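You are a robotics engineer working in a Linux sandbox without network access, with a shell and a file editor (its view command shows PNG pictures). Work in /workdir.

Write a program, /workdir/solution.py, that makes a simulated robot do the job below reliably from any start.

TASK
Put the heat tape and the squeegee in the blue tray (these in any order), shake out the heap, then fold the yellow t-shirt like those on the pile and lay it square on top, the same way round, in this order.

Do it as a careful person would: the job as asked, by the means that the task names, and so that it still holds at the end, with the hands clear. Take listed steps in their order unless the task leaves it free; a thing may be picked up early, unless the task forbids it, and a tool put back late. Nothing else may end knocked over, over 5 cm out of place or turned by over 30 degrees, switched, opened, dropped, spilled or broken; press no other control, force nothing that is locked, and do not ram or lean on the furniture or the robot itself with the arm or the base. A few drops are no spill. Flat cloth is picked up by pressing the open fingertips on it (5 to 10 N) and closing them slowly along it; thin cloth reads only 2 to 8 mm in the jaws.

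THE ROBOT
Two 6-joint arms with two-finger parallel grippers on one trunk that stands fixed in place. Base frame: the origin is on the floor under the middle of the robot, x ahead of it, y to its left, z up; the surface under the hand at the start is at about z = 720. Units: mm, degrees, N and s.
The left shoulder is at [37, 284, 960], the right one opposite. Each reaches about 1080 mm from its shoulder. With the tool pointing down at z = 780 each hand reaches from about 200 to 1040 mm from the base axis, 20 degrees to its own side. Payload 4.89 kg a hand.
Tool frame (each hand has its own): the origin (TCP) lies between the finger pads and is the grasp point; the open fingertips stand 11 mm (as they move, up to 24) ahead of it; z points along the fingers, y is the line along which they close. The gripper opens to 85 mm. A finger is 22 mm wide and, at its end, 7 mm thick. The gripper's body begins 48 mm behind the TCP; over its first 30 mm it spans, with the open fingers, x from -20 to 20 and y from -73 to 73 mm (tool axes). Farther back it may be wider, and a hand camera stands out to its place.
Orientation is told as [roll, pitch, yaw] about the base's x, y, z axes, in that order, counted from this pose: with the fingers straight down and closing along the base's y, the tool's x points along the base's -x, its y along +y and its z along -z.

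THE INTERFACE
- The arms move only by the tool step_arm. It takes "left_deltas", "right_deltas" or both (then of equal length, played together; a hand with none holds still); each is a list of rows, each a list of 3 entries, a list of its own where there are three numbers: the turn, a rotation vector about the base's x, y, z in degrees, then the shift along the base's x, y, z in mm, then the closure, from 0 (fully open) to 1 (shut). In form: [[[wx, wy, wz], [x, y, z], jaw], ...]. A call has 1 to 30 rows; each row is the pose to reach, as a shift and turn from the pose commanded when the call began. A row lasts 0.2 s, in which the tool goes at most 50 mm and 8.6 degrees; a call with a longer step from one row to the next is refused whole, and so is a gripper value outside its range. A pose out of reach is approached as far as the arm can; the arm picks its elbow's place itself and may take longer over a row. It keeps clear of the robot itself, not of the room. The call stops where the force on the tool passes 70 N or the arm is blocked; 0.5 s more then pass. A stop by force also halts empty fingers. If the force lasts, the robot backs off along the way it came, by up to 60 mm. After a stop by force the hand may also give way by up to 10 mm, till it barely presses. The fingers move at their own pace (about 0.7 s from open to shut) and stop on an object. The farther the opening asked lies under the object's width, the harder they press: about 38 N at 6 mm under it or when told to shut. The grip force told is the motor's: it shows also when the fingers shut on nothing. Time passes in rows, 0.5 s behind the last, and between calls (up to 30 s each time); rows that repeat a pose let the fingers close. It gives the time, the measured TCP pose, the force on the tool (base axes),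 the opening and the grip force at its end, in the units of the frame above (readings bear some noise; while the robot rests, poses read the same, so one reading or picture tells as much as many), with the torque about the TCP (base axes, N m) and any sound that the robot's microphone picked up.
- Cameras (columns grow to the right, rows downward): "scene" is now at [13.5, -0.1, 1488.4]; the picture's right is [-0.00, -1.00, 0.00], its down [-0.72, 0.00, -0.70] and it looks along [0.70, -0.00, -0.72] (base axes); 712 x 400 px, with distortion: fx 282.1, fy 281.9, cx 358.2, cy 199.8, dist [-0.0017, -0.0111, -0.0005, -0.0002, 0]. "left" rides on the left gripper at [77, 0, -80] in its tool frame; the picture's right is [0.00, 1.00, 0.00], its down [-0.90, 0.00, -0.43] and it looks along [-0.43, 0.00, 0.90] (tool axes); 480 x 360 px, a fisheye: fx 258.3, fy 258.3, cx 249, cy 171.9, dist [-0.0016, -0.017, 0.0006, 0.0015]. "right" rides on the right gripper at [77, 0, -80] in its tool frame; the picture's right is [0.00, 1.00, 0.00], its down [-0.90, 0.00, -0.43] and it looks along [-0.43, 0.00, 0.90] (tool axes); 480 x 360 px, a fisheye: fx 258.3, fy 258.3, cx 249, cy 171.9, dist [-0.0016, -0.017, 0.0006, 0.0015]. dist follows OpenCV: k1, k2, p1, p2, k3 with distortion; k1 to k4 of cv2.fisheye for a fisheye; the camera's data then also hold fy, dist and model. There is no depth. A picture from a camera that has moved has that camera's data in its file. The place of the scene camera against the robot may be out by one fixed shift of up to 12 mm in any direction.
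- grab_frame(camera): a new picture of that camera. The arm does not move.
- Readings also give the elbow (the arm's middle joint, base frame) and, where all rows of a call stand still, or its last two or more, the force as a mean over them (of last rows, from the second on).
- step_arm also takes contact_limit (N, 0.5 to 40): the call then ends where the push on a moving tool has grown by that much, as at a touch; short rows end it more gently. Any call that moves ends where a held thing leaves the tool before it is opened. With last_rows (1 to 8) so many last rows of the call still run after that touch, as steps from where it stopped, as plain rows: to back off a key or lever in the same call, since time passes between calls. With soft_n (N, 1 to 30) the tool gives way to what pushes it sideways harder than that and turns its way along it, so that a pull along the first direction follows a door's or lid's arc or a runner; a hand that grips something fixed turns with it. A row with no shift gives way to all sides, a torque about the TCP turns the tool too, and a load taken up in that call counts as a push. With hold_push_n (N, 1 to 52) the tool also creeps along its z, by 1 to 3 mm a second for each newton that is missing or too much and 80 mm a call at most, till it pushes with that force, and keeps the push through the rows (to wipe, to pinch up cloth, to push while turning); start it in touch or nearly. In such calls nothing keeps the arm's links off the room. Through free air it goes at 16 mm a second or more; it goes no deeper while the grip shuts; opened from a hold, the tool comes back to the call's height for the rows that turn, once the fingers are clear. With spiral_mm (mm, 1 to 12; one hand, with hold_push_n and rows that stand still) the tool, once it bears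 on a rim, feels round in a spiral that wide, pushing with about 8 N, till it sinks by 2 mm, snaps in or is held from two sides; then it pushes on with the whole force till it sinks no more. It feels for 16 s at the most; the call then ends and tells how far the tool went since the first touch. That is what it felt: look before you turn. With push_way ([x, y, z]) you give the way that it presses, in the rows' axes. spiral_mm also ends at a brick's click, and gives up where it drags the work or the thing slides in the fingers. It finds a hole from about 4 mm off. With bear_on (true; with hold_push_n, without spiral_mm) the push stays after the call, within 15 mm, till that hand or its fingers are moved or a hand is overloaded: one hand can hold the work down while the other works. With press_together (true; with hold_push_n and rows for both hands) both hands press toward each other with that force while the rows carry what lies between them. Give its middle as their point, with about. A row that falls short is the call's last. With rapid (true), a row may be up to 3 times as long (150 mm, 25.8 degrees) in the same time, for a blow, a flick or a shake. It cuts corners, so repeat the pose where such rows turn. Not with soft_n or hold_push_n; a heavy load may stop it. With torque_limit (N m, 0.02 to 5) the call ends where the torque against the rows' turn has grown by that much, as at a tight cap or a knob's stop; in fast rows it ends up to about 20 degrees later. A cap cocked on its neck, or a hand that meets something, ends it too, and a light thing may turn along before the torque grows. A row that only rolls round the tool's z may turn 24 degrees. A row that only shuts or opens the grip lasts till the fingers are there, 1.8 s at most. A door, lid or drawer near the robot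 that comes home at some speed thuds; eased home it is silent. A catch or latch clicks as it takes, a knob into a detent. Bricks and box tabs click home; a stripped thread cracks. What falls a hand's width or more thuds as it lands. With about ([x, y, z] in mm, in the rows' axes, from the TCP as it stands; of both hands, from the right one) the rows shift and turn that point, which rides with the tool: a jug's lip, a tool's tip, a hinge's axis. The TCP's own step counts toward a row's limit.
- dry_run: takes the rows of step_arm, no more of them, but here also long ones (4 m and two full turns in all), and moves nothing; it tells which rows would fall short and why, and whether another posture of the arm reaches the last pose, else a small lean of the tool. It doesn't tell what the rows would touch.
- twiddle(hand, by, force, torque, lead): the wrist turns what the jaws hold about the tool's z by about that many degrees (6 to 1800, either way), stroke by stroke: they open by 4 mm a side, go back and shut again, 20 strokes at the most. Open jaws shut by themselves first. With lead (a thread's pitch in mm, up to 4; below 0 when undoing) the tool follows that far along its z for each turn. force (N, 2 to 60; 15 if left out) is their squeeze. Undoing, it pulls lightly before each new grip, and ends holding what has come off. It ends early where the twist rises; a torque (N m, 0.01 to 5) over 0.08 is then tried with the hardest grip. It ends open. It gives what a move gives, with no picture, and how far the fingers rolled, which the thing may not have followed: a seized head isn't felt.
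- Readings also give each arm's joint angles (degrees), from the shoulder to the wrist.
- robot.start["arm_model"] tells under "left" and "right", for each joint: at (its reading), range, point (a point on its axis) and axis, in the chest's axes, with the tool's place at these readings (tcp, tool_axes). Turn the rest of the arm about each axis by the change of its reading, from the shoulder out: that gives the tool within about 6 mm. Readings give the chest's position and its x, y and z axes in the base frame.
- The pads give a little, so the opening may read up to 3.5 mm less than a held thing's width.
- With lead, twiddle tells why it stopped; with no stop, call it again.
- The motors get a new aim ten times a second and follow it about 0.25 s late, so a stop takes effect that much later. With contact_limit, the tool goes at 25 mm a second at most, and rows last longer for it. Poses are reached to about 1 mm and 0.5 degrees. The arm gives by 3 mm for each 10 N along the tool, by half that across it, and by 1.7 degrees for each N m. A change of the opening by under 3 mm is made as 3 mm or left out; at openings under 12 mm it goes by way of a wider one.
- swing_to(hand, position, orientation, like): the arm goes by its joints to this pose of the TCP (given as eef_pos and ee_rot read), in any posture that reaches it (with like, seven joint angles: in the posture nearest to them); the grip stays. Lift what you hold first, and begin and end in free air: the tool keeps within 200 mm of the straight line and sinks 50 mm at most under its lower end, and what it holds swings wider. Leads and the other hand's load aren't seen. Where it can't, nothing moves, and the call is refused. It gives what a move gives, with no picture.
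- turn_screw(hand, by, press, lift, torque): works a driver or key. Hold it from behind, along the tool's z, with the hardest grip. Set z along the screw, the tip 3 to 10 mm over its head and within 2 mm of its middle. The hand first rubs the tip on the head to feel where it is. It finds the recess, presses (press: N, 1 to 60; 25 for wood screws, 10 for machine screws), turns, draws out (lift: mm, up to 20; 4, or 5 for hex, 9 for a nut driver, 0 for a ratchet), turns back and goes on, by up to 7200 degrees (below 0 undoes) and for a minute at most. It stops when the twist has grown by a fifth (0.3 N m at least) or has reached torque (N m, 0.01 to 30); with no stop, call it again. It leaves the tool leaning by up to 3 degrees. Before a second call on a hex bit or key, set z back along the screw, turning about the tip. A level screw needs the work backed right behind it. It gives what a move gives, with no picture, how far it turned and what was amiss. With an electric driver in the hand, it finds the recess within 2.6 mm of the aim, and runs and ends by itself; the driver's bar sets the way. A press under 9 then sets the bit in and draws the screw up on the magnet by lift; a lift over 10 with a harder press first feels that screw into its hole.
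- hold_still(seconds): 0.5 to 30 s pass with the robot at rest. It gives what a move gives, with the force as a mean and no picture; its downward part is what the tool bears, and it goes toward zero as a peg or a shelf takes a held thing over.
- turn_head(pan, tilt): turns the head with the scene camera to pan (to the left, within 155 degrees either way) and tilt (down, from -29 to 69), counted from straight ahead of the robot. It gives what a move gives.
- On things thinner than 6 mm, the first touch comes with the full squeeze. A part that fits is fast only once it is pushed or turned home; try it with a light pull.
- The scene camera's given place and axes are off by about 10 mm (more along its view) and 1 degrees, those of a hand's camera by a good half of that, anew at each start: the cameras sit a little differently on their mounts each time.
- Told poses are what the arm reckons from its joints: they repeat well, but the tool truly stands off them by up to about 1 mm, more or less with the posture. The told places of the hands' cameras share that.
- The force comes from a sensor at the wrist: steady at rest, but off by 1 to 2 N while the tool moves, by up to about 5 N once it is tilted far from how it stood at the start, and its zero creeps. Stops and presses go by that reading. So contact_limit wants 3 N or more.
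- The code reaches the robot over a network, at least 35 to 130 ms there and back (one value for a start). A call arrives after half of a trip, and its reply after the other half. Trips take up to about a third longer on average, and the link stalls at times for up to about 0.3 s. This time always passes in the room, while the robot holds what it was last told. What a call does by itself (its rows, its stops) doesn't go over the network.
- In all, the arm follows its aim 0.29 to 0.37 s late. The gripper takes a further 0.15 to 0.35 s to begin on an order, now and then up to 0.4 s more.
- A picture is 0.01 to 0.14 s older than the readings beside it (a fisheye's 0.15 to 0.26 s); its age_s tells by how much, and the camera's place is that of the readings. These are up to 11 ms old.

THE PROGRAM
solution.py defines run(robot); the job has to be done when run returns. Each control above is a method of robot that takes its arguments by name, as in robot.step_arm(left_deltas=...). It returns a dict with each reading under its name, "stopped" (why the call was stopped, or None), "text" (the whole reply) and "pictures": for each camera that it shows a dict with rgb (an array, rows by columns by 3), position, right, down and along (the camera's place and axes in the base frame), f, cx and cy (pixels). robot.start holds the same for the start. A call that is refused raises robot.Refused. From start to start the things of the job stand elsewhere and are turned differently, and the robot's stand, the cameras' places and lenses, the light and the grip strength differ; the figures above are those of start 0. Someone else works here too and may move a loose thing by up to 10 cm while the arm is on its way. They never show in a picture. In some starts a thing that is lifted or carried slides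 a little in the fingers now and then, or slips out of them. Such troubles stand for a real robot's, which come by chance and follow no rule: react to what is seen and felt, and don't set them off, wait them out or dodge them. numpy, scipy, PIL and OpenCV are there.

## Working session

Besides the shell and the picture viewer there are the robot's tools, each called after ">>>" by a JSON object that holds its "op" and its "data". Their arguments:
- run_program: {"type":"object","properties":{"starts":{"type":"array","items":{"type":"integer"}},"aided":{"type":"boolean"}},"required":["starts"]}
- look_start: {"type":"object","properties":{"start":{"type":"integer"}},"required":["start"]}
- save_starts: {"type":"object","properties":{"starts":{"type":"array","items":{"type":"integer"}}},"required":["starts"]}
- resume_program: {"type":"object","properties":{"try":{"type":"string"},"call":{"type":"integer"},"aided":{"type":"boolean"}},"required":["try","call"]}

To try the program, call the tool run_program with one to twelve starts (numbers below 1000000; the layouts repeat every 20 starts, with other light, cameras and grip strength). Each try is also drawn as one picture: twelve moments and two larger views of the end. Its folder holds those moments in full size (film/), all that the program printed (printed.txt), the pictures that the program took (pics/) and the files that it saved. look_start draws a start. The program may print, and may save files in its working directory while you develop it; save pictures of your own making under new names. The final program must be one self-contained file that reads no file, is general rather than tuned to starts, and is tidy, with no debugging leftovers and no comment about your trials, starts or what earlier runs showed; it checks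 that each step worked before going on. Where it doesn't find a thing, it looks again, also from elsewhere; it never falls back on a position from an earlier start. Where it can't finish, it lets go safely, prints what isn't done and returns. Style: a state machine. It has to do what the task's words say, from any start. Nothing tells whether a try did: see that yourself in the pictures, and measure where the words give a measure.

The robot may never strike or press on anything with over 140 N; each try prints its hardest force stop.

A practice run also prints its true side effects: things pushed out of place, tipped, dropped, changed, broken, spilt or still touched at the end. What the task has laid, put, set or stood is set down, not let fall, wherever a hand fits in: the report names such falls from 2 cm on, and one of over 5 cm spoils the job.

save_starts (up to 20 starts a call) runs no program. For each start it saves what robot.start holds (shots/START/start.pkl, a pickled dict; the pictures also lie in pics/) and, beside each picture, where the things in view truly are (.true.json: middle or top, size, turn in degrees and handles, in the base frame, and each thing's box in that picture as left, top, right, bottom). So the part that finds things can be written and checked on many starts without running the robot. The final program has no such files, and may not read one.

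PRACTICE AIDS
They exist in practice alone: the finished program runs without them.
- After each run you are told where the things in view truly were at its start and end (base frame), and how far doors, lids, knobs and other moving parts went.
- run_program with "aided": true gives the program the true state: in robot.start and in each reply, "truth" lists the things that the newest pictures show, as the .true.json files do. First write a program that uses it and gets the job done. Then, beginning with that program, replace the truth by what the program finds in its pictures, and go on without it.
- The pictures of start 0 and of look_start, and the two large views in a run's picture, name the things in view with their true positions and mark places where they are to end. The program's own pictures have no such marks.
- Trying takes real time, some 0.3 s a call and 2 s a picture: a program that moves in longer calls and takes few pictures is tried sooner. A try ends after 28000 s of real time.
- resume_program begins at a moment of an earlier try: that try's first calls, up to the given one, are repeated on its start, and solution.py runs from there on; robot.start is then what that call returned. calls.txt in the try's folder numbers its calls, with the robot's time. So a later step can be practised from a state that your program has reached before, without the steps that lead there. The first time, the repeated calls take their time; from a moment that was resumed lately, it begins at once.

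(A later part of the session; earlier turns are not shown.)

```bash
cd /workdir; cat src/a_core.py
```

```text
"""Put the tape and the squeegee in the tray, shake out the t-shirt, fold it and lay it on the pile.

Lengths are in mm, angles in degrees and forces in N, in the robot's base frame.
"""
from collections import namedtuple
from contextlib import suppress
from itertools import product, takewhile

import cv2
import numpy as np
from scipy.optimize import least_squares, minimize
from scipy.spatial.distance import cdist
from scipy.spatial.transform import Rotation
from scipy.stats import theilslopes

HANDS = ("left", "right")
SIDE = {"left": 1, "right": -1}
OTHER = {"left": "right", "right": "left"}
TABLE = 720.0
OPEN = 85.0
NODS = (0, 8, -8, 16, -16, 24, -24, 32, -32)

Leg = namedtuple("Leg", "poses speed rows ramp", defaults=(240.0, 1, False))
SETTLE = Leg({}, rows=2)


class Setback(Exception):
    """A step did not work; the robot has to let go, look again and go on from what it sees."""


# ---------------------------------------------------------------- geometry

def way(angle):
    return np.array([np.cos(np.radians(angle)), np.sin(np.radians(angle))])


def heading(vector):
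    return float(np.degrees(np.arctan2(vector[1], vector[0])))


def length(vector):
    return np.linalg.norm(vector, axis=-1)


def wrap(angle, centre=0.0, period=360.0):
    return (angle - centre + period / 2) % period - period / 2 + centre


def at(xy, z):
    return np.array([xy[0], xy[1], z], float)


def tilt(lean):
    return Rotation.from_rotvec([lean[1], -lean[0], 0.0], degrees=True)


def tip_reach(width):
    """How far the fingertips stand ahead of the TCP at this opening."""
    return 11.0 + 0.93 * (np.sqrt(57.15 ** 2 - (width / 2 - 4.9) ** 2) - 43.0)


class Pose(namedtuple("Pose", "pos yaw lean width", defaults=(0.0, (0.0, 0.0), OPEN))):
    """A hand whose camera looks along the heading yaw and whose jaws close across it.

    The fingers point down, and along the horizontal vector lean by as many degrees as it is long.
    """

    @classmethod
    def with_tips(cls, tip, yaw, lean=(0.0, 0.0), width=0.0):
        return cls(tip - tilt(lean).apply([0.0, 0.0, -tip_reach(width)]), yaw, lean, width)

    @property
    def rot(self):
        return tilt(self.lean) * Rotation.from_euler("z", self.yaw, degrees=True)

    @property
    def pointing(self):
        return tilt(self.lean).apply([0.0, 0.0, -1.0])

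    @property
    def tip(self):
        return self.pos + self.pointing * tip_reach(self.width)

    def nodded(self, angle):
        """The same fingertips with the hand leaned along its heading, which keeps both of them level."""
        return Pose.with_tips(self.tip, self.yaw, self.lean + angle * way(self.yaw), self.width)

    def shifted(self, shift):
        return self._replace(pos=self.pos + shift)

    def toward(self, goal, part):
        return Pose(*(np.add(old, part * np.subtract(new, old)) for old, new in zip(self, goal)))


PARK = {hand: Pose(np.array([450.0, 450.0 * side, 1050.0]), -90.0 * side) for hand, side in SIDE.items()}


def bar(centre, span, facing=0.0, lean=(0.0, 0.0)):
    """Both hands shut, side by side across the heading facing, with their cameras outward."""
    return {hand: Pose.with_tips(centre + at(side * span / 2 * way(facing + 90), 0), facing - 90 * side, lean)
            for hand, side in SIDE.items()}


def nodded(frame, nods):
    return {hand: pose.nodded(nods[hand]) for hand, pose in frame.items()}


def retreat(frame):
    """The poses by which open hands leave cloth that they have laid down: back along the fingers, then up."""
    back = {hand: pose.shifted((0, 0, 8) - 38 * pose.pointing)._replace(width=35.0) for hand, pose in frame.items()}
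    return [back, {hand: pose.shifted((0, 0, 50))._replace(lean=np.multiply(pose.lean, 0.7)) for hand, pose in back.items()}]


# ---------------------------------------------------------------- arms

def arm_shape(hand, pose):
    """Balls (x, y, z, radius) that cover the arm in this pose, and the reach it has to spare."""
    side, up = SIDE[hand], np.array([0.0, 0.0, 1.0])
    camera, jaws, fingers = pose.rot.apply([[-1.0, 0, 0], [0, 1.0, 0], [0, 0, -1.0]])
    shoulder, flange = np.array([60.0, 420.0 * side, 960.0]), pose.pos - 241.7 * fingers
    swing = heading(flange - shoulder) + side * np.degrees(np.arcsin(133.3 / max(length((flange - shoulder)[:2]), 134.0)))
    out, inward = at(way(swing), 0), at(way(swing - 90 * side), 0)
    link = np.cross(fingers, -side * inward)
    link /= length(link)
    wrist = flange - 99.7 * link
    far, high = (wrist - shoulder) @ out, wrist[2] - shoulder[2]
    spare = 817.0 - np.hypot(far, high)
    chord = 817.0 - max(spare, 0.1)
    rise = np.arctan2(high, far) + np.arccos((425.0 ** 2 + chord ** 2 - 392.2 ** 2) / (850.0 * chord))
    elbow = shoulder + 425.0 * (np.cos(rise) * out + np.sin(rise) * up)
    palm, spread = pose.pos - 60 * fingers, jaws * (8 + pose.width / 2)
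    limbs = [(elbow, elbow + 150 * inward, 60), (elbow, wrist - 126 * inward, 40), (wrist - 148 * inward, wrist, 42),
             (wrist - 20 * link, flange, 42), (flange - 20 * fingers, pose.pos - 95 * fingers, 42),
             (palm - spread, palm + spread, 23), (palm, pose.pos + 12 * fingers, 12 + pose.width / 4),
             (pose.pos - 100 * fingers + 60 * camera, pose.pos - 95 * fingers + 80 * camera, 24)]
    return np.vstack([np.linspace([*a, r], [*b, r], 2 + int(length(b - a) / 25)) for a, b, r in limbs]), spare


def arm_gap(left, right):
    return (cdist(left[:, :3], right[:, :3]) - left[:, 3:] - right[:, 3]).min()


class Arms:
    """Moves the hands through absolute poses and keeps track of the poses last commanded."""

    def __init__(self, robot):
        self.robot = robot
        self.reading = robot.start
        self.pose = {hand: self.measured(hand, Pose(None)) for hand in HANDS}

    def measured(self, hand, near):
        rot = Rotation.from_euler("xyz", self.reading[hand + "_ee_rot"], degrees=True)
        fingers = rot.apply([0.0, 0.0, -1.0])
        lean = np.degrees(np.arctan2(length(fingers[:2]), -fingers[2])) * way(heading(fingers))
        yaw = heading((tilt(lean).inv() * rot).apply([1.0, 0.0, 0.0]))
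        return Pose(np.array(self.reading[hand + "_eef_pos"], float), wrap(yaw, near.yaw), lean, near.width)

    def force(self, hand):
        return np.array(self.reading[hand + "_force"], float)

    def opening(self, hand):
        return self.reading[hand + "_gripper_width"]

    def holds(self, hand):
        return self.opening(hand) > self.pose[hand].width + 1.5

    def shifted(self, hands, shift=(0, 0, 0), width=None):
        """The present poses, shifted and with another opening."""
        poses = {hand: self.pose[hand].shifted(shift) for hand in hands}
        return poses if width is None else {hand: pose._replace(width=width) for hand, pose in poses.items()}

    def move(self, *legs, **options):
        """Plays the legs. Returns whether a contact_limit ended them; any other stop is a setback."""
        rows = self.rows_for(legs, 3 if options.get("rapid") else 1)
        while rows:
            count = len(list(takewhile(lambda row: all(abs(pose.yaw - self.pose[hand].yaw) < 165 for hand, pose in row.items()),
                                       rows[:30])))
            stopped, rows = self.play(rows[:count], options), rows[count:]
            if stopped and "contact_limit" in options and "left the tool" not in stopped:
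                return True
            if stopped:
                raise Setback(f"the arms were stopped: {stopped}")
        return False

    def route(self, goal, speed=240.0):
        """Legs to the goal poses: both hands at once or, where the arms would meet on the way, one after the other."""
        def gap(legs):
            return min(arm_gap(*(arm_shape(hand, row.get(hand, self.pose[hand]))[0] for hand in HANDS))
                       for row in self.rows_for(legs, 1))

        firsts = [[]] + [[Leg({hand: pose}, speed)] for hand, pose in goal.items()]
        firsts += [[Leg({hand: PARK[hand]}, speed), Leg({OTHER[hand]: goal[OTHER[hand]]}, speed)]
                   for hand in HANDS if len(goal) == 2]
        return max((first + [Leg(goal, speed)] for first in firsts), key=lambda legs: min(gap(legs), 20.0))

    def nods_for(self, frames, empty=False):
        """The least nod of each hand with which the arms get through these poses; empty hands may come by a detour."""
        def options(hand):
            for nod in NODS if hand in frames[0] else NODS[:1]:
                balls, spare = zip(*(arm_shape(hand, frame.get(hand, self.pose[hand]).nodded(nod)) for frame in frames))
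                if min(spare) > 8:
                    yield nod, balls

        ranked = []
        for (left, left_balls), (right, right_balls) in product(*map(options, HANDS)):
            gap = min(map(arm_gap, left_balls, right_balls))
            if gap > 5:
                ranked.append((left ** 2 + right ** 2 + 100 * max(0.0, 25 - gap), left, right))
        for _, *pair in sorted(ranked)[:25]:
            nods = dict(zip(HANDS, pair))
            first, *rest = (nodded(frame, nods) for frame in frames)
            if self.can_follow((self.route(first) if empty else [Leg(first)]) + [Leg(frame) for frame in rest]):
                return nods
        raise Setback("the arms have no room for the next move")

    def can_follow(self, legs):
        rows = self.rows_for(legs, 1)
        rows = [rows[index] for index in np.unique(np.linspace(0, len(rows) - 1, 30).round().astype(int))]
        try:
            return "fall short" not in self.robot.dry_run(**self.deltas(rows))["text"]
        except self.robot.Refused:
            return False

    def rows_for(self, legs, haste):
        now = {hand: self.pose[hand] for hand in HANDS if any(hand in leg.poses for leg in legs)}
        rows = []
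        for leg in legs:
            goal, count = {**now, **leg.poses}, leg.rows
            for hand, old in now.items():
                nod = length(np.subtract(goal[hand].lean, old.lean))
                turn = np.hypot(nod, abs(goal[hand].yaw - old.yaw) + 0.5 * nod * bool(goal[hand].yaw != old.yaw))
                count = max(count, length(goal[hand].pos - old.pos) / (0.2 * leg.speed), turn / (8.4 * haste))
                if not leg.ramp:
                    now[hand] = old._replace(width=goal[hand].width)
            count = int(np.ceil(count))
            rows += [{hand: old.toward(goal[hand], step / count) for hand, old in now.items()} for step in range(1, count + 1)]
            now = goal
        return rows

    def deltas(self, rows):
        return {hand + "_deltas": [[(row[hand].rot * self.pose[hand].rot.inv()).as_rotvec(degrees=True).tolist(),
                                    (row[hand].pos - self.pose[hand].pos).tolist(),
                                    float(np.clip(1 - row[hand].width / OPEN, 0, 1))] for row in rows]
                for hand in rows[0]}

    def play(self, rows, options):
        """Plays the rows in one call. Returns why the hands did not get to their end, or None."""
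        try:
            self.reading = self.robot.step_arm(**self.deltas(rows), **options)
        except self.robot.Refused as refusal:
            raise Setback(f"a move was refused: {refusal}") from refusal
        stopped = self.reading["stopped"] or ("a pose is out of reach" if "out of reach" in self.reading["text"] else None)
        for hand, goal in rows[-1].items():
            self.pose[hand] = self.measured(hand, goal) if stopped else goal
        return stopped
```

```bash
cd /workdir; cat src/b_eyes.py
```

```text
# ---------------------------------------------------------------- seeing

TABLE_COLOUR = np.array([125.0, 160.0, 140.0])
FINGER_ROW = 200


def project(picture, points):
    x, y, z = np.moveaxis((points - picture["position"]) @ picture["axes"].T, -1, 0)
    k = picture["dist"]
    if picture["model"] == "fisheye":
        radius = np.maximum(np.hypot(x, y), 1e-9)
        angle = np.arctan2(radius, z)
        scale = angle * (1 + k[0] * angle ** 2 + k[1] * angle ** 4 + k[2] * angle ** 6 + k[3] * angle ** 8) / radius
        u, v = x * scale, y * scale
        valid = (angle < 0.95) & (picture["fy"] * v + picture["cy"] < FINGER_ROW)
    else:
        a, b = x / np.maximum(z, 1.0), y / np.maximum(z, 1.0)
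        r2 = np.minimum(a * a + b * b, 3.0)
        scale = 1 + k[0] * r2 + k[1] * r2 ** 2 + k[4] * r2 ** 3
        u = a * scale + 2 * k[2] * a * b + k[3] * (r2 + 2 * a * a)
        v = b * scale + k[2] * (r2 + 2 * b * b) + 2 * k[3] * a * b
        valid = r2 < 3.0
    u, v = picture["f"] * u + picture["cx"], picture["fy"] * v + picture["cy"]
    rows, columns = picture["rgb"].shape[:2]
    return u.astype(np.float32), v.astype(np.float32), valid & (u > 1) & (v > 1) & (u < columns - 2) & (v < rows - 2)


def disc(radius):
    return cv2.getStructuringElement(cv2.MORPH_ELLIPSE, (2 * int(radius) + 1,) * 2)


def grown(mask, cells):
    return (cv2.dilate if cells > 0 else cv2.erode)(mask.astype(np.uint8), disc(abs(cells))) > 0


def blobs(mask, least):
    """The connected parts of at least so many cells, holes filled, largest first."""
    outlines, _ = cv2.findContours(mask.astype(np.uint8), cv2.RETR_EXTERNAL, cv2.CHAIN_APPROX_NONE)
    outlines = sorted((o for o in outlines if cv2.contourArea(o) >= least), key=cv2.contourArea, reverse=True)
    return [cv2.drawContours(np.zeros(mask.shape, np.uint8), [o], 0, 1, -1) > 0 for o in outlines]


class Colours:
    """Sorts white-balanced pixels by the colours of the things in this job."""

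    def __init__(self, rgb):
        self.rgb = rgb
        red, green, blue = np.moveaxis(rgb / (rgb.max(-1, keepdims=True) + 1.0), -1, 0)
        lit = rgb.max(-1) > 25
        self.yellowness = (np.minimum(red, green) - blue) * lit * (green > 0.75 * red) * (green < 1.15 * red)
        self.yellow = self.yellowness > 0.35
        self.blue = lit & (blue - red > 0.24) & (blue - green > 0.1)
        self.redness = lit * (red - green)
        self.green = lit & (green - red > 0.36) & (green - blue > 0.22)
        self.table = lit & (green - red > 0.1) & (green - red < 0.36) & (green > blue) & (green - blue < 0.25)


class TopView(Colours):
    """Pictures laid out on a level plane; each cell comes from the picture that sees it most steeply."""

    def __init__(self, pictures, z, centre=(730.0, 0.0), half=(400.0, 620.0), cell=2.0):
        self.cell = cell
        self.xy = np.stack(np.meshgrid(*(c + np.arange(-h, h, cell) for c, h in zip(centre, half)), indexing="ij"), -1)
        points = np.dstack([self.xy, np.full(self.xy.shape[:2], z)])
        rgb, steepest = np.zeros(points.shape, np.float32), np.zeros(points.shape[:2])
        for picture in pictures:
            u, v, valid = project(picture, points)
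            steep = valid * (picture["position"][2] - z) / length(points - picture["position"])
            better = steep > steepest
            rgb[better], steepest[better] = cv2.remap(picture["rgb"], u, v, cv2.INTER_LINEAR)[better], steep[better]
        self.seen = steepest > 0
        super().__init__(rgb)

    def on_table(self):
        """Blanks what lies beyond the table's edges."""
        cells = [np.argwhere(part)[:, ::-1] for part in blobs(grown(self.table, -2), 4000 / self.cell ** 2)]
        if cells:
            top = cv2.fillConvexPoly(np.zeros(self.seen.shape, np.uint8), cv2.convexHull(np.int32(np.vstack(cells))), 1)
            super().__init__(self.rgb * top[..., None])
        return self

    def stars(self):
        """The middles of the whole blue prints that have yellow all round them."""
        return [self.xy[blob].mean(0) for blob in blobs(self.blue, 900 / self.cell ** 2)
                if (self.yellowness[grown(blob, 14 / self.cell) & ~grown(blob, 9 / self.cell)] > 0.28).mean() > 0.75]


def nudged(picture, error):
    """The picture with its camera shifted and turned by error, which is given in the camera's own axes."""
    turn = Rotation.from_rotvec(error[3:], degrees=True).as_matrix()
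    return {**picture, "position": picture["position"] + error[:3] @ picture["axes"], "axes": turn.T @ picture["axes"]}


class Eyes:
    """Takes white-balanced pictures and corrects the hand cameras for the way they sit on their mounts."""

    def __init__(self, robot):
        self.robot = robot
        self.error = {camera: np.zeros(6) for camera in robot.start["pictures"]}
        self.gain = {camera: self.balance(picture["rgb"]) for camera, picture in robot.start["pictures"].items()}

    @staticmethod
    def balance(rgb):
        pixels = rgb[:FINGER_ROW].reshape(-1, 3).astype(float)
        red, green, blue = pixels.T
        table = (green > 70) & (green > 1.02 * red) & (green > 0.96 * blue) & (blue > 0.84 * red)
        return TABLE_COLOUR / np.median(pixels[table], 0) if table.sum() > 2000 else np.ones(3)

    def look(self, camera):
        raw = self.robot.grab_frame(camera=camera)["pictures"][camera]
        picture = {**raw, "rgb": (raw["rgb"] * self.gain[camera]).astype(np.float32),
                   "position": np.array(raw["position"], float),
                   "axes": np.array([raw["right"], raw["down"], raw["along"]], float)}
        return nudged(picture, self.error[camera])

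    def calibrate(self, sightings, guess):
        """Fits the mounts to sightings (hand, picture, point on the ray) of one spot. Returns the spot and the worst miss."""
        def misses(unknown):
            spot, errors = unknown[:3], dict(zip(HANDS, unknown[3:].reshape(2, 6)))
            rows = []
            for hand, picture, point in sightings:
                true = nudged(picture, errors[hand])
                ray = (picture["axes"] @ (point - picture["position"])) @ true["axes"]
                rows.append(np.cross(spot - true["position"], ray / length(ray)))
            return np.concatenate(rows + [0.7 * unknown[3:] / np.tile(np.repeat([4.0, 0.4], 3), 2)])

        result = least_squares(misses, np.r_[guess, np.zeros(12)])
        worst = length(result.fun[:-12].reshape(-1, 3)).max()
        if worst < 3.0:
            self.error.update(zip(HANDS, result.x[3:].reshape(2, 6)))
        return result.x[:3], worst


Box = namedtuple("Box", "centre facing long wide")
Shirt = namedtuple("Shirt", "points hidden print_up view")


def box_round(points, facing=0.0):
    """The smallest rectangle round the points; its long measure runs along the side nearest to the heading facing."""
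    angle = wrap(cv2.minAreaRect(points.astype(np.float32))[2], facing, 90.0)
    axes = np.array([way(angle), way(angle + 90)])
    low, high = (points @ axes.T).min(0), (points @ axes.T).max(0)
    return Box((low + high) / 2 @ axes, angle, *(high - low))


def offset_in(box, points):
    """Where points lie from the middle of a box, along it and to its left."""
    return (points - box.centre) @ np.array([way(box.facing), way(box.facing + 90)]).T


def outside(box, points):
    """How far points lie outside a box."""
    return (np.abs(offset_in(box, points)) - (box.long / 2, box.wide / 2)).max(-1)


def long_box(points):
    """The smallest rectangle round the points, facing along its longer side."""
    return max(box_round(points, 45.0), box_round(points, 135.0), key=lambda box: box.long)


def parts_of_size(view, mask, least, most):
    """The connected parts, without their thin offshoots, whose area lies between these bounds."""
    mask = grown(grown(mask, -1.5 / view.cell), 1.5 / view.cell)
    return [part for part in blobs(mask, least / view.cell ** 2) if part.sum() * view.cell ** 2 < most]


def find_tray(view):
    parts = parts_of_size(view, grown(grown(view.blue, 3 / view.cell), -3 / view.cell), 6000, 25000)
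    return long_box(view.xy[parts[0]]) if parts else None


def ring_mean(view, image, inner, outer):
    """The mean of the image over a ring round each cell."""
    cells = int(outer / view.cell)
    radius = np.hypot(*np.mgrid[-cells:cells + 1, -cells:cells + 1]) * view.cell
    ring = (radius >= inner) & (radius <= outer)
    return cv2.filter2D(image, -1, np.float32(ring / ring.sum()))


def find_tape(view):
    """Finds a roll that is redder than what lies round it and has a dark hole."""
    red, redness = view.rgb[..., 0], np.maximum(view.redness, 0)
    hole = np.maximum(1 - ring_mean(view, red, 0, 12) / (ring_mean(view, red, 14, 24) + 1), 0)
    score = hole * (ring_mean(view, redness, 0, 25) - ring_mean(view, redness, 31, 38))
    best = np.unravel_index(score.argmax(), score.shape)
    return Box(view.xy[best], 0.0, 54.0, 54.0) if score[best] > 0.055 else None


def find_squeegee(view):
    """Finds the green blade; the handle lies along that side of it which is redder."""
    parts = parts_of_size(view, view.green, 300, 2500)
    if not parts:
        return None
    blade = long_box(view.xy[parts[0]])
    along, aside = ((view.xy - blade.centre) @ way(blade.facing + turn) for turn in (0, 90))
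    side = max((1, -1), key=lambda side: view.redness[(np.abs(along) < 25) & (np.abs(side * aside - 19) < 7)].mean())
    return Box(blade.centre + 11 * side * way(blade.facing + 90), blade.facing, 70.0, 36.0)


# ---------------------------------------------------------------- the shirt's shape

SHIRT_LENGTH = 442.0
HALF_OUTLINE = np.array([(10, 0), (0, 50), (45, 135), (126, 240), (205, 176), (192, 150), (SHIRT_LENGTH, 147)], float)
OUTLINE = np.vstack([HALF_OUTLINE, HALF_OUTLINE[:0:-1] * [1, -1]])
MIDDLE = np.array([200.0, 0.0])
PRINT = np.array([155.0, 0.0])
NECK = np.array([45.0, 0.0])
NECKLINE = np.array([(20, 0) + 55 * way(angle) for angle in range(-55, 56, 5)])
SHOULDER = np.array([36.0, 115.0])
SLEEVE_TIP, HEM_CORNER = HALF_OUTLINE[3], HALF_OUTLINE[-1]


class Lie(namedtuple("Lie", "x y facing crease depth")):
    """How the shirt lies: the place of its middle, the heading from collar to hem, and one straight fold.

    Points of the shirt are (down from the collar, sideways). Those more than depth from its middle, along the
    heading crease, are folded over or under.
    """

    def beyond(self, points):
        return (points - MIDDLE) @ way(self.crease) - self.depth

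    def place(self, points):
        points = np.asarray(points, float)
        folded = points - MIDDLE - 2 * np.maximum(self.beyond(points), 0)[..., None] * way(self.crease)
        return folded @ np.array([way(self.facing), way(self.facing + 90)]) + (self.x, self.y)

    def parts(self):
        """The outlines of the two sides of the fold, as they lie."""
        over = self.beyond(OUTLINE)
        parts = ([], [])
        for a, b, s, t in zip(OUTLINE, np.roll(OUTLINE, -1, 0), over, np.roll(over, -1)):
            parts[int(s > 0)].append(a)
            if (s > 0) != (t > 0):
                for part in parts:
                    part.append(a + (b - a) * s / (s - t))
        return [self.place(part) for part in parts if len(part) > 2]

    def bare(self, point, margin):
        """Whether this point of the shirt is at least margin away from the fold and from the other side of it."""
        over = float(self.beyond(np.asarray(point, float)))
        twin = point - 2 * over * way(self.crease)
        return abs(over) > margin and cv2.pointPolygonTest(OUTLINE.astype(np.float32), tuple(twin), True) < -margin

    def drawn(self, origin, cell, size):
        image = np.zeros((size, size), np.uint8)
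        for part in self.parts():
            cv2.fillPoly(image, [np.int32((part[:, ::-1] - origin[::-1]) / cell * 16)], 1, shift=4)
        return image


def shows_neckline(view, lie):
    """Whether the deep seam round the front of the collar is in view."""
    light = view.rgb[..., :2].sum(-1)
    dark = cv2.morphologyEx(light, cv2.MORPH_BLACKHAT, disc(2)) / (light + 20)
    seams = np.array([lie.place(NECKLINE + shift) for shift in product(np.arange(-13, 14, 1.5), np.arange(-15, 16, 2))])
    cells = ((seams - view.xy[0, 0]) / view.cell).astype(np.float32)
    return np.percentile(cv2.remap(dark, cells[..., 1], cells[..., 0], cv2.INTER_LINEAR), 30, axis=1).max() > 0.03


def lies_face_up(shirt, lie):
    """Whether that part of the shirt which is not folded over has its front up."""
    if shows_neckline(shirt.view, lie):
        return lie.beyond(NECK) <= 0
    if shirt.print_up:
        return lie.beyond(PRINT) <= 0
    return lie.beyond(NECK if lie.bare(NECK, 10) else PRINT) > 0


class Body(namedtuple("Body", "collar facing across long")):
    """An outspread shirt: the middle of its collar, the headings from there to its hem and along the hem, and its length."""

    @classmethod
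    def of(cls, points):
        """Measures cloth that lies with its collar toward the robot."""
        x, y = points.T
        marks = np.percentile(y[(x > x.max() - 120) & (x < x.max() - 70)], np.linspace(8, 92, 22))
        across = heading((theilslopes([x[np.abs(y - mark) < 3].max() for mark in marks], marks)[0], 1.0))
        down = points @ way(across - 90)
        collar, waist = points[down < down.min() + 30].mean(0), points[(down > down.max() - 70) & (down < down.max() - 25)].mean(0)
        body = cls(collar, heading(waist - collar), across, None)
        top = body.measure(points)[0].min()
        return body._replace(collar=body.place(top, 0), long=body.hem(points) - top)

    def hem(self, points):
        """How far down the cloth reaches about its middle."""
        down, out = self.measure(points)
        return np.median([down[np.abs(out - mark) < 3].max(initial=0) for mark in range(-70, 71, 10)])

    @property
    def shear(self):
        return wrap(self.across - 90 - self.facing)

    def is_smooth(self, points):
        """Whether the body lies square and at its full size, with the collar and both corners of the hem out."""
        down, out = self.measure(points)
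        collar = max(down[np.abs(out - mark) < 4].min(initial=self.long) for mark in (50, -50))
        reach = min((side * out[np.abs(down - mark) < 6]).max(initial=0) for side in (1, -1) for mark in (270, self.long - 22))
        return self.long > 418 and abs(self.shear) < 4.5 and collar < 12 and reach > 142

    def place(self, down, out):
        return self.collar + down * way(self.facing) + out * way(self.across)

    def measure(self, points):
        """How far points lie down from the collar and out to the left."""
        return np.linalg.solve(np.array([way(self.facing), way(self.across)]).T, (points - self.collar).T)


def radii(points):
    """The middle of the points and how far they reach from it, in steps of five degrees."""
    offsets = points - points.mean(0)
    reach = np.zeros(72)
    np.maximum.at(reach, np.floor(np.degrees(np.arctan2(offsets[:, 1], offsets[:, 0])) / 5).astype(int) % 72, length(offsets))
    return points.mean(0), reach


class Matcher:
    """Finds the lie that best explains the shirt's silhouette."""

    CELL, SIZE, NO_FOLD = 4.0, 200, 400.0

    def __init__(self):
        self.lies = [Lie(0, 0, 0, 0, self.NO_FOLD)]
        self.lies += [Lie(0, 0, 0, crease, depth) for crease in range(0, 360, 6)
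                      for depth in np.arange(0, ((OUTLINE - MIDDLE) @ way(crease)).max(), 12)]
        origin = np.full(2, -400.0)
        shapes = [radii(np.argwhere(lie.drawn(origin, 5.0, 160)) * 5.0 + origin) for lie in self.lies]
        self.middles, self.reaches = (np.array(column) for column in zip(*shapes))

    def seeds(self, points, flat):
        middle, reach = radii(points)
        reaches = self.reaches[:1] if flat else self.reaches
        misfit = np.stack([np.abs(reaches - np.roll(reach, -step)).mean(1) for step in range(72)], 1)
        seeds = []
        for index, step in (divmod(rank, 72) for rank in np.argsort(misfit, axis=None)[:600]):
            x, y = middle - self.middles[index] @ np.array([way(5 * step), way(5 * step + 90)])
            lie = self.lies[index]._replace(x=x, y=y, facing=5.0 * step)
            if all(length(lie.place(OUTLINE) - other.place(OUTLINE)).mean() > 40 for other in seeds):
                seeds.append(lie)
            if len(seeds) == (5 if flat else 14):
                break
        return seeds

    def fit(self, points, hidden, flat=False, seeds=None):
        """Returns the misfit, which is under 0.2 where the lie explains the silhouette well, and the lie."""
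        origin = points.mean(0) - self.CELL * self.SIZE / 2

        def cells(xy):
            return tuple(np.clip(np.round((xy - origin) / self.CELL).astype(int), 0, self.SIZE - 1).T)

        seen = np.zeros((self.SIZE, self.SIZE), np.uint8)
        seen[cells(points)] = 1
        weight = np.minimum(sum(cv2.distanceTransform(part, cv2.DIST_L2, 3) for part in (seen, 1 - seen)), 5) / seen.sum()
        weight[cells(hidden)] = 0
        free = 3 if flat else 5
        results = []
        for lie in seeds or self.seeds(points, flat):
            def misfit(values):
                return float(weight[Lie(*values, *lie[free:]).drawn(origin, self.CELL, self.SIZE) != seen].sum())

            values = np.array(lie[:free], float)
            for scale in (1.0, 0.4):
                simplex = np.vstack([values, values + scale * np.diag([12, 12, 5, 5, 14][:free])])
                result = minimize(misfit, values, method="Nelder-Mead",
                                  options={"initial_simplex": simplex, "xatol": 0.7, "fatol": 0.002, "maxfev": 200})
                values = result.x
            results.append((result.fun, Lie(*values, *lie[free:])))
        return min(results, key=lambda result: result[0])
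```

```bash
cd /workdir; sed -n 1,330p src/c_job.py
```

```text
# ---------------------------------------------------------------- the job

BOARD, TRAY_RIM, PILE_TOP = 729.0, 759.0, 771.0
PILE_PRINT = 45.0
HALF_ROOM = 278.0
TIME_ALLOWED, TIME_TO_REDO = 1800.0, 650.0
STAR_VIEWS = (("right", 0, 0, (30, 180, 350)), ("right", 0, 0, (30, -200, 350)), ("right", 160, 0, (30, 0, 130)),
              ("right", 90, 20, (30, 0, 130)), ("right", 90, -25, (30, 0, 130)), ("right", 0, 0, (30, 0, 100)),
              ("left", 0, -30, (30, 100, 380)), ("left", 0, -35, (30, 0, 130)))

Thing = namedtuple("Thing", "name find z reach width slot")
Thing.__doc__ = "How a thing is found, how high and how far from its middle it shows, its width in the jaws and its place in the tray."
TRAY = Thing("tray", find_tray, TRAY_RIM - 2, 130.0, None, None)
TAPE = Thing("heat tape", find_tape, 750.0, 70.0, 54.0, 33.0)
SQUEEGEE = Thing("squeegee", find_squeegee, 745.0, 70.0, 36.0, -38.0)
SQUEEGEE_BY_ENDS = SQUEEGEE._replace(width=70.0)

Bite = namedtuple("Bite", "opening depth meet thickness")
Bite.__doc__ = "A pinch across an edge: how far in from it the inner finger stands, and where the fingers meet."
Grip = namedtuple("Grip", "start meet axis yaw opening thickness")


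def edge_grip(edge, inward, yaw, bite):
    return Grip(edge + (bite.depth - bite.opening / 2) * way(inward), edge + bite.meet * way(inward), inward,
                wrap(inward - 90, yaw, 180), bite.opening, bite.thickness)


def corner_grip(hand, points, corner):
    inward = heading(points[length(points - corner) < 45].mean(0) - corner)
    spot = corner + 20 * way(inward)
    return Grip(spot, spot, inward + 90, wrap(inward, -90 * SIDE[hand], 180), 45.0, 0.0)


def grip_pose(grip, surface):
    slope = np.degrees(np.arctan2(grip.thickness, grip.opening))
    return Pose.with_tips(at(grip.start, surface + grip.thickness / 2), grip.yaw, slope * way(grip.axis), grip.opening)


def edge_near(points, spot, inward):
    """The outermost point of the cloth on the line through spot that runs along the heading inward."""
    along, aside = (points - spot) @ way(inward), (points - spot) @ way(inward + 90)
    near = (np.abs(aside) < 6) & (np.abs(along) < 70)
    if not near.any():
        raise Setback("the cloth's edge is not where it was expected")
    return spot + along[near].min() * way(inward)


def finger_room(spot, yaw, opening, tray, *solids):
    """How far the open fingers at spot would stay from the walls of the tray and from other things."""
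    fingers = np.array([spot + side * (opening / 2 + 10) * way(yaw + 90) + edge * way(yaw) for side in (1, -1) for edge in (-10, 10)])
    return min(np.abs(outside(tray, fingers)).min(), *(outside(box, fingers).min() for box in solids)) - 13


def lay_frames(end, span, drop, facing, surface, surplus, lean):
    """The poses by which two hands lay down cloth that hangs drop below them, drawing it against the heading facing."""
    path = ((drop + surplus, drop + 25), (drop + surplus - 20, drop - 15), (drop + surplus / 3 - 40, drop - 40), (60, 45), (0, 18))
    return [bar(at(end + to_go * way(facing), surface + height), span, facing, lean * way(facing)) for to_go, height in path]


class Job:
    """A state machine: each state does one step, checks it and returns the next state."""

    SHOULDER_BITE = Bite(45.0, 35.0, 20.0, 3.0)
    FLAP_BITE = Bite(34.0, 25.0, 25.0, 3.0)
    HEM_BITE = Bite(45.0, 36.0, 18.0, 7.0)
    PACKET_BITE = Bite(60.0, 48.0, 22.0, 15.0)
    FOLD_AT = (91.0, 82.0)

    def __init__(self, robot):
        self.arms, self.eyes, self.matcher = Arms(robot), Eyes(robot), Matcher()
        self.to_do = ["stowing the heat tape and the squeegee", "folding the t-shirt and laying it on the pile"]
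        self.resume = self.calibrate
        self.setbacks = self.lays = 0
        self.star = self.pile = self.clear = self.middle = self.near = None
        self.shirt = self.lie = self.face_up = self.body = self.holder = None
        self.sides_to_fold = []

    def work(self):
        state = self.calibrate
        while state and self.arms.reading["time_s"] < TIME_ALLOWED and self.setbacks < 8:
            try:
                state = state()
            except Setback as setback:
                print(f"Setback: {setback}.")
                self.setbacks += 1
                state = self.recover
        self.stand_clear()
        print("Not done: " + "; ".join(self.to_do) + "." if self.to_do else "Done.")

    # ------------------------------------------------------------ looking

    def look_from(self, hand, pose):
        self.arms.move(Leg({hand: pose}, 400), SETTLE, rapid=True)
        return self.eyes.look(hand)

    def survey(self, y=0.0):
        near, far = Pose(at((535, y), 1095)), Pose(at((730, y), 1050), 0, (10, 0))
        self.arms.move(*self.arms.route({"left": PARK["left"], "right": far}, 400), SETTLE, rapid=True)
        return [self.eyes.look("right"), self.look_from("right", near)]

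    def lookouts(self):
        """Pictures in which to search: from high up, from low over the shirt board, then from high up elsewhere."""
        yield self.survey(self.star[1])
        for along, aside in product((330, 230), (0, 90, -90)):
            spot = self.star[:2] + along * way(self.pile.facing) + aside * way(self.pile.facing + 90)
            yield [self.look_from("right", Pose(at(spot, 930)))]
        for aside in (200, -150, 400):
            yield self.survey(self.star[1] + aside)

    def locate(self, thing):
        """Finds a thing and measures it from close by."""
        for pictures in self.lookouts():
            box = thing.find(TopView(pictures, thing.z, (730, pictures[0]["position"][1]), (400, 400), 1.5).on_table())
            for _ in range(3 if box else 0):
                picture = self.look_from("right", Pose(at(box.centre + (30, 0), 890)))
                guess, box = box, thing.find(TopView([picture], thing.z, box.centre, (thing.reach,) * 2, 0.5))
                if not box:
                    break
                if length(box.centre - guess.centre) < 15:
                    return box
        raise Setback(f"the {thing.name} is not in view")

    def cloth_in(self, pictures):
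        view = TopView(pictures, TABLE + 4)
        parts = blobs(grown(grown(((view.yellowness > 0.2) | view.blue) & self.clear, 2), -2), 300)
        if not parts:
            return None
        return Shirt(view.xy[parts[0]], view.xy[grown(parts[0], 40) & ~(view.seen & self.clear)],
                     (view.blue & grown(parts[0], -3)).sum() * view.cell ** 2 > 100, view)

    def see_shirt(self):
        for aside in (-30, -200, 150):
            self.shirt = self.cloth_in(self.survey(self.middle + aside))
            if self.shirt:
                return self.shirt
        raise Setback("the shirt is not in view")

    def see_pile(self, z):
        """The box round the pile and the points that it covers, measured at the height z."""
        for _ in range(3):
            view = TopView([self.look_from("right", Pose(self.star + (52, 0, 340)))], z, self.star[:2], (280, 260), 1.0)
            parts = blobs(grown(grown(view.yellow, -3), 3), 15000)
            if not parts:
                break
            box = box_round(view.xy[parts[0]])
            shift = box.centre - PILE_PRINT * way(box.facing) - self.star[:2]
            self.star = self.star + at(shift, 0)
            if length(shift) < 30:
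                return box, view.xy[parts[0]]
        raise Setback("the pile is not in view")

    def see_print(self):
        """Where the print on top of the pile is, from two views of it; None if it does not show."""
        sightings = []
        for aside in (100, -100):
            picture = self.look_from("right", Pose(self.star + (30, aside, 300)))
            stars = TopView([picture], PILE_TOP, self.star[:2], (130, 130), 1.0).stars()
            if not stars:
                return None
            sightings.append((picture["position"], at(stars[0], PILE_TOP) - picture["position"]))
        (first, ray), (second, other) = sightings
        return first + ray * np.linalg.lstsq(np.array([ray, -other]).T, second - first, rcond=None)[0][0]

    # ------------------------------------------------------------ handling rigid things

    def touch_down(self, z):
        """Lowers the right hand gently until it touches something or its fingertips are at z. Returns their height."""
        arms = self.arms
        arms.move(Leg(arms.shifted(["right"], (0, 0, z - arms.pose["right"].tip[2])), 25), contact_limit=4.0)
        return arms.pose["right"].tip[2]

    def pick(self, thing, spot, yaw):
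        arms, opening = self.arms, min(thing.width + 20, OPEN)
        arms.move(Leg({"right": Pose.with_tips(at(spot, TRAY_RIM + 12), yaw, width=opening)}), SETTLE)
        floor = self.touch_down(TABLE - 4)
        if floor > BOARD + 10 and self.setbacks < 2:
            raise Setback(f"something is in the way of the fingers at the {thing.name}")
        grip = Pose.with_tips(at(spot, floor + 5), yaw, width=thing.width)
        arms.move(Leg({"right": grip._replace(width=opening)}), Leg({"right": grip._replace(width=thing.width - 9)}, rows=5))
        self.check_grasp(thing)

    def check_grasp(self, thing):
        if not -6 < self.arms.opening("right") - thing.width < 6:
            raise Setback(f"the {thing.name} is not between the fingers")

    def carry(self, thing, spot, yaw):
        """Takes the held thing to spot, just above the tray's rim, and lowers it. Returns whether it came to stand low."""
        arms, level = self.arms, max(self.arms.pose["right"].tip[2], BOARD + 5)
        up = arms.pose["right"].shifted((0, 0, level + 40 - arms.pose["right"].tip[2]))
        arms.move(Leg({"right": up}, 100), Leg({"right": up._replace(pos=at(spot, up.pos[2]), yaw=yaw)}, 100), SETTLE)
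        self.check_grasp(thing)
        return self.touch_down(TABLE - 4) < level + 16

    def release(self, thing):
        arms, opening = self.arms, thing.width + 10
        arms.move(Leg(arms.shifted(["right"], (0, 0, 0.5), opening), rows=3), SETTLE, Leg(arms.shifted(["right"], (0, 0, 70), opening), 120))

    def make_room(self, squeegee, tray, tape):
        """Takes the squeegee by its ends and sets it aside if the fingers don't fit beside it. Returns whether it did."""
        def room(spot):
            return finger_room(spot, squeegee.facing, SQUEEGEE.width + 20, tray, self.pile, tape)

        spots = [squeegee.centre + shift * way(squeegee.facing + 90) for shift in sorted(range(-45, 46, 5), key=abs)]
        spots = [spot for spot in spots if min(outside(tray, spot), outside(self.pile, spot)) > 20]
        spot = max(spots, key=lambda spot: min(room(spot), 12.0), default=squeegee.centre)
        if room(squeegee.centre) > -2 or room(spot) < room(squeegee.centre) + 5:
            return False
        yaw = wrap(squeegee.facing + 90, 0, 180)
        self.pick(SQUEEGEE_BY_ENDS, squeegee.centre, yaw)
        self.carry(SQUEEGEE_BY_ENDS, spot, yaw)
        self.release(SQUEEGEE_BY_ENDS)
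        return True

    # ------------------------------------------------------------ handling cloth

    def check_hold(self, hands):
        for hand in hands:
            if not self.arms.holds(hand):
                raise Setback(f"the {hand} hand holds no cloth")

    def pinch(self, grips, then=(), surface=TABLE):
        """Presses the open fingertips on the cloth and closes them slowly along it.

        The hands nod so that they can also go through the poses then. Returns these poses with the same nods.
        """
        arms = self.arms

        def raised(height):
            return {hand: grip_pose(grip, surface + height) for hand, grip in grips.items()}

        def pressed(height):
            return {hand: pose.shifted((0, 0, 11 * np.sin(np.radians(abs(nods[hand])))))
                    for hand, pose in nodded(raised(height), nods).items()}

        nods = arms.nods_for([raised(75), raised(0), *then], empty=True)
        arms.move(*arms.route(pressed(75)), Leg(pressed(22)), SETTLE)
        rest = {hand: arms.force(hand)[2] for hand in grips}
        arms.move(Leg(pressed(6)), Leg(pressed(-1), rows=2), Leg({}))
        for _ in range(3):
            excess = {hand: arms.force(hand)[2] - rest[hand] - 7.5 for hand in grips}
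            if max(map(abs, excess.values())) < 3.5:
                break
            arms.move(Leg({hand: arms.pose[hand].shifted((0, 0, np.clip(0.3 * excess[hand], -3, 12))) for hand in grips}), SETTLE)
        shut = {hand: Pose.with_tips(arms.pose[hand].tip + at(grip.meet - grip.start, 0), grip.yaw, arms.pose[hand].lean)
                for hand, grip in grips.items()}
        arms.move(Leg(shut, rows=max(grip.opening for grip in grips.values()) / 7, ramp=True), Leg({}))
        self.check_hold(grips)
        return [nodded(frame, nods) for frame in then]

    def let_go(self, hands):
        opened = self.arms.shifted(hands, width=35.0)
        back, up = retreat(opened)
        self.arms.move(Leg(opened), SETTLE, Leg(back, 150), Leg(up))

    def shake(self, hands):
        high, low = self.arms.shifted(hands), self.arms.shifted(hands, (0, 0, -130))
        self.arms.move(*[Leg(low, 700), Leg({}), Leg(high, 700), Leg({})] * 2, rapid=True)
        self.check_hold(hands)

    def trail(self, holder, shake):
        """Lets the shirt hang from one hand and then draws it out over the table toward that hand's side."""
        arms, side, free = self.arms, SIDE[holder], OTHER[holder]

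        def both(holder_y, holder_z, free_y):
            return {holder: Pose.with_tips(at((500, self.middle + side * holder_y), holder_z), -90 * side, (0, -16 * side)),
                    free: Pose(at((500, self.middle + side * free_y), 1000), 90 * side)}

        top = both(-180, 1215, -500)
        halfway = arms.pose[holder].toward(top[holder], 0.5)
        arms.move(Leg({holder: halfway._replace(pos=at(halfway.pos, 1160)), free: top[free]}), Leg(top))
        self.check_hold([holder])
        if shake:
            self.shake([holder])
        arms.move(Leg(both(260, 880, -50), 220), SETTLE)
        self.check_hold([holder])

    def take_tail(self, holder):
        """Pinches the end of the trailing shirt with the free hand."""
        arms, side, free = self.arms, SIDE[holder], OTHER[holder]
        tail = self.cloth_in([self.eyes.look(free)])
        tail = tail or self.cloth_in([self.look_from(free, arms.pose[free].nodded(20).shifted((0, 50 * side, 0)))])
        if not tail:
            raise Setback("the end of the shirt is not in view")
        self.pinch({free: corner_grip(free, tail.points, tail.points[np.argmin(side * tail.points[:, 1])])})

    def stretch(self, centre, slack, taut):
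        """Draws the hands apart until the cloth between them is straight. Returns their distance."""
        self.arms.move(Leg(bar(centre, slack)), SETTLE)
        self.check_hold(HANDS)
        self.arms.move(Leg(bar(centre, taut), 25), contact_limit=3.5)
        span = self.arms.pose["left"].pos[1] - self.arms.pose["right"].pos[1] - 6
        self.arms.move(Leg(bar(centre, span)))
        return span

    def lay(self, frames):
        nods = self.arms.nods_for(frames + retreat(frames[-1]))
        first, *rest = (nodded(frame, nods) for frame in frames)
        self.arms.move(Leg(first), SETTLE, *(Leg(frame, 180) for frame in rest))
        self.check_hold(HANDS)
        self.let_go(HANDS)
        self.setbacks = 0

    def turn_over(self, grips, targets, height):
        """Pinches a flap with both hands, carries it over in an arc and sets it down."""
        back = way(heading(sum(grips[hand].meet - targets[hand] for hand in HANDS)))
        arc = []
        for part in np.linspace(0, 1, 9)[1:]:
            arc.append({})
            for hand, grip in grips.items():
                chord = at(targets[hand] - grip.meet, height)
                tip = at(grip.meet, TABLE + 0.38 * length(chord) * np.sin(np.pi * part)) + chord * (1 - np.cos(np.pi * part)) / 2
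                arc[-1][hand] = Pose.with_tips(tip, grip.yaw, 35 * part * back)
        arc = self.pinch(grips, arc + retreat(arc[-1]))[:len(arc)]
        self.arms.move(*(Leg(frame, 170) for frame in arc))
        self.check_hold(HANDS)
        self.let_go(HANDS)

    def stand_clear(self):
        """Sets down what the hands still hold and parks them, as far as that can be done."""
        arms = self.arms
        lifted = [hand for hand in HANDS if arms.holds(hand) and arms.pose[hand].tip[2] > TABLE + 60]
        with suppress(Setback):
            if self.middle is None and arms.holds("right"):
                self.touch_down(TABLE - 4)
            elif lifted:
                arms.move(Leg({hand: bar(at((560, self.middle), TABLE + 50), 220)[hand] for hand in lifted}, 150))
        for hand in HANDS:
            with suppress(Setback):
                arms.move(Leg(arms.shifted([hand], width=min(arms.opening(hand) + 25, OPEN))), SETTLE)
        for hand in HANDS * 2:
```

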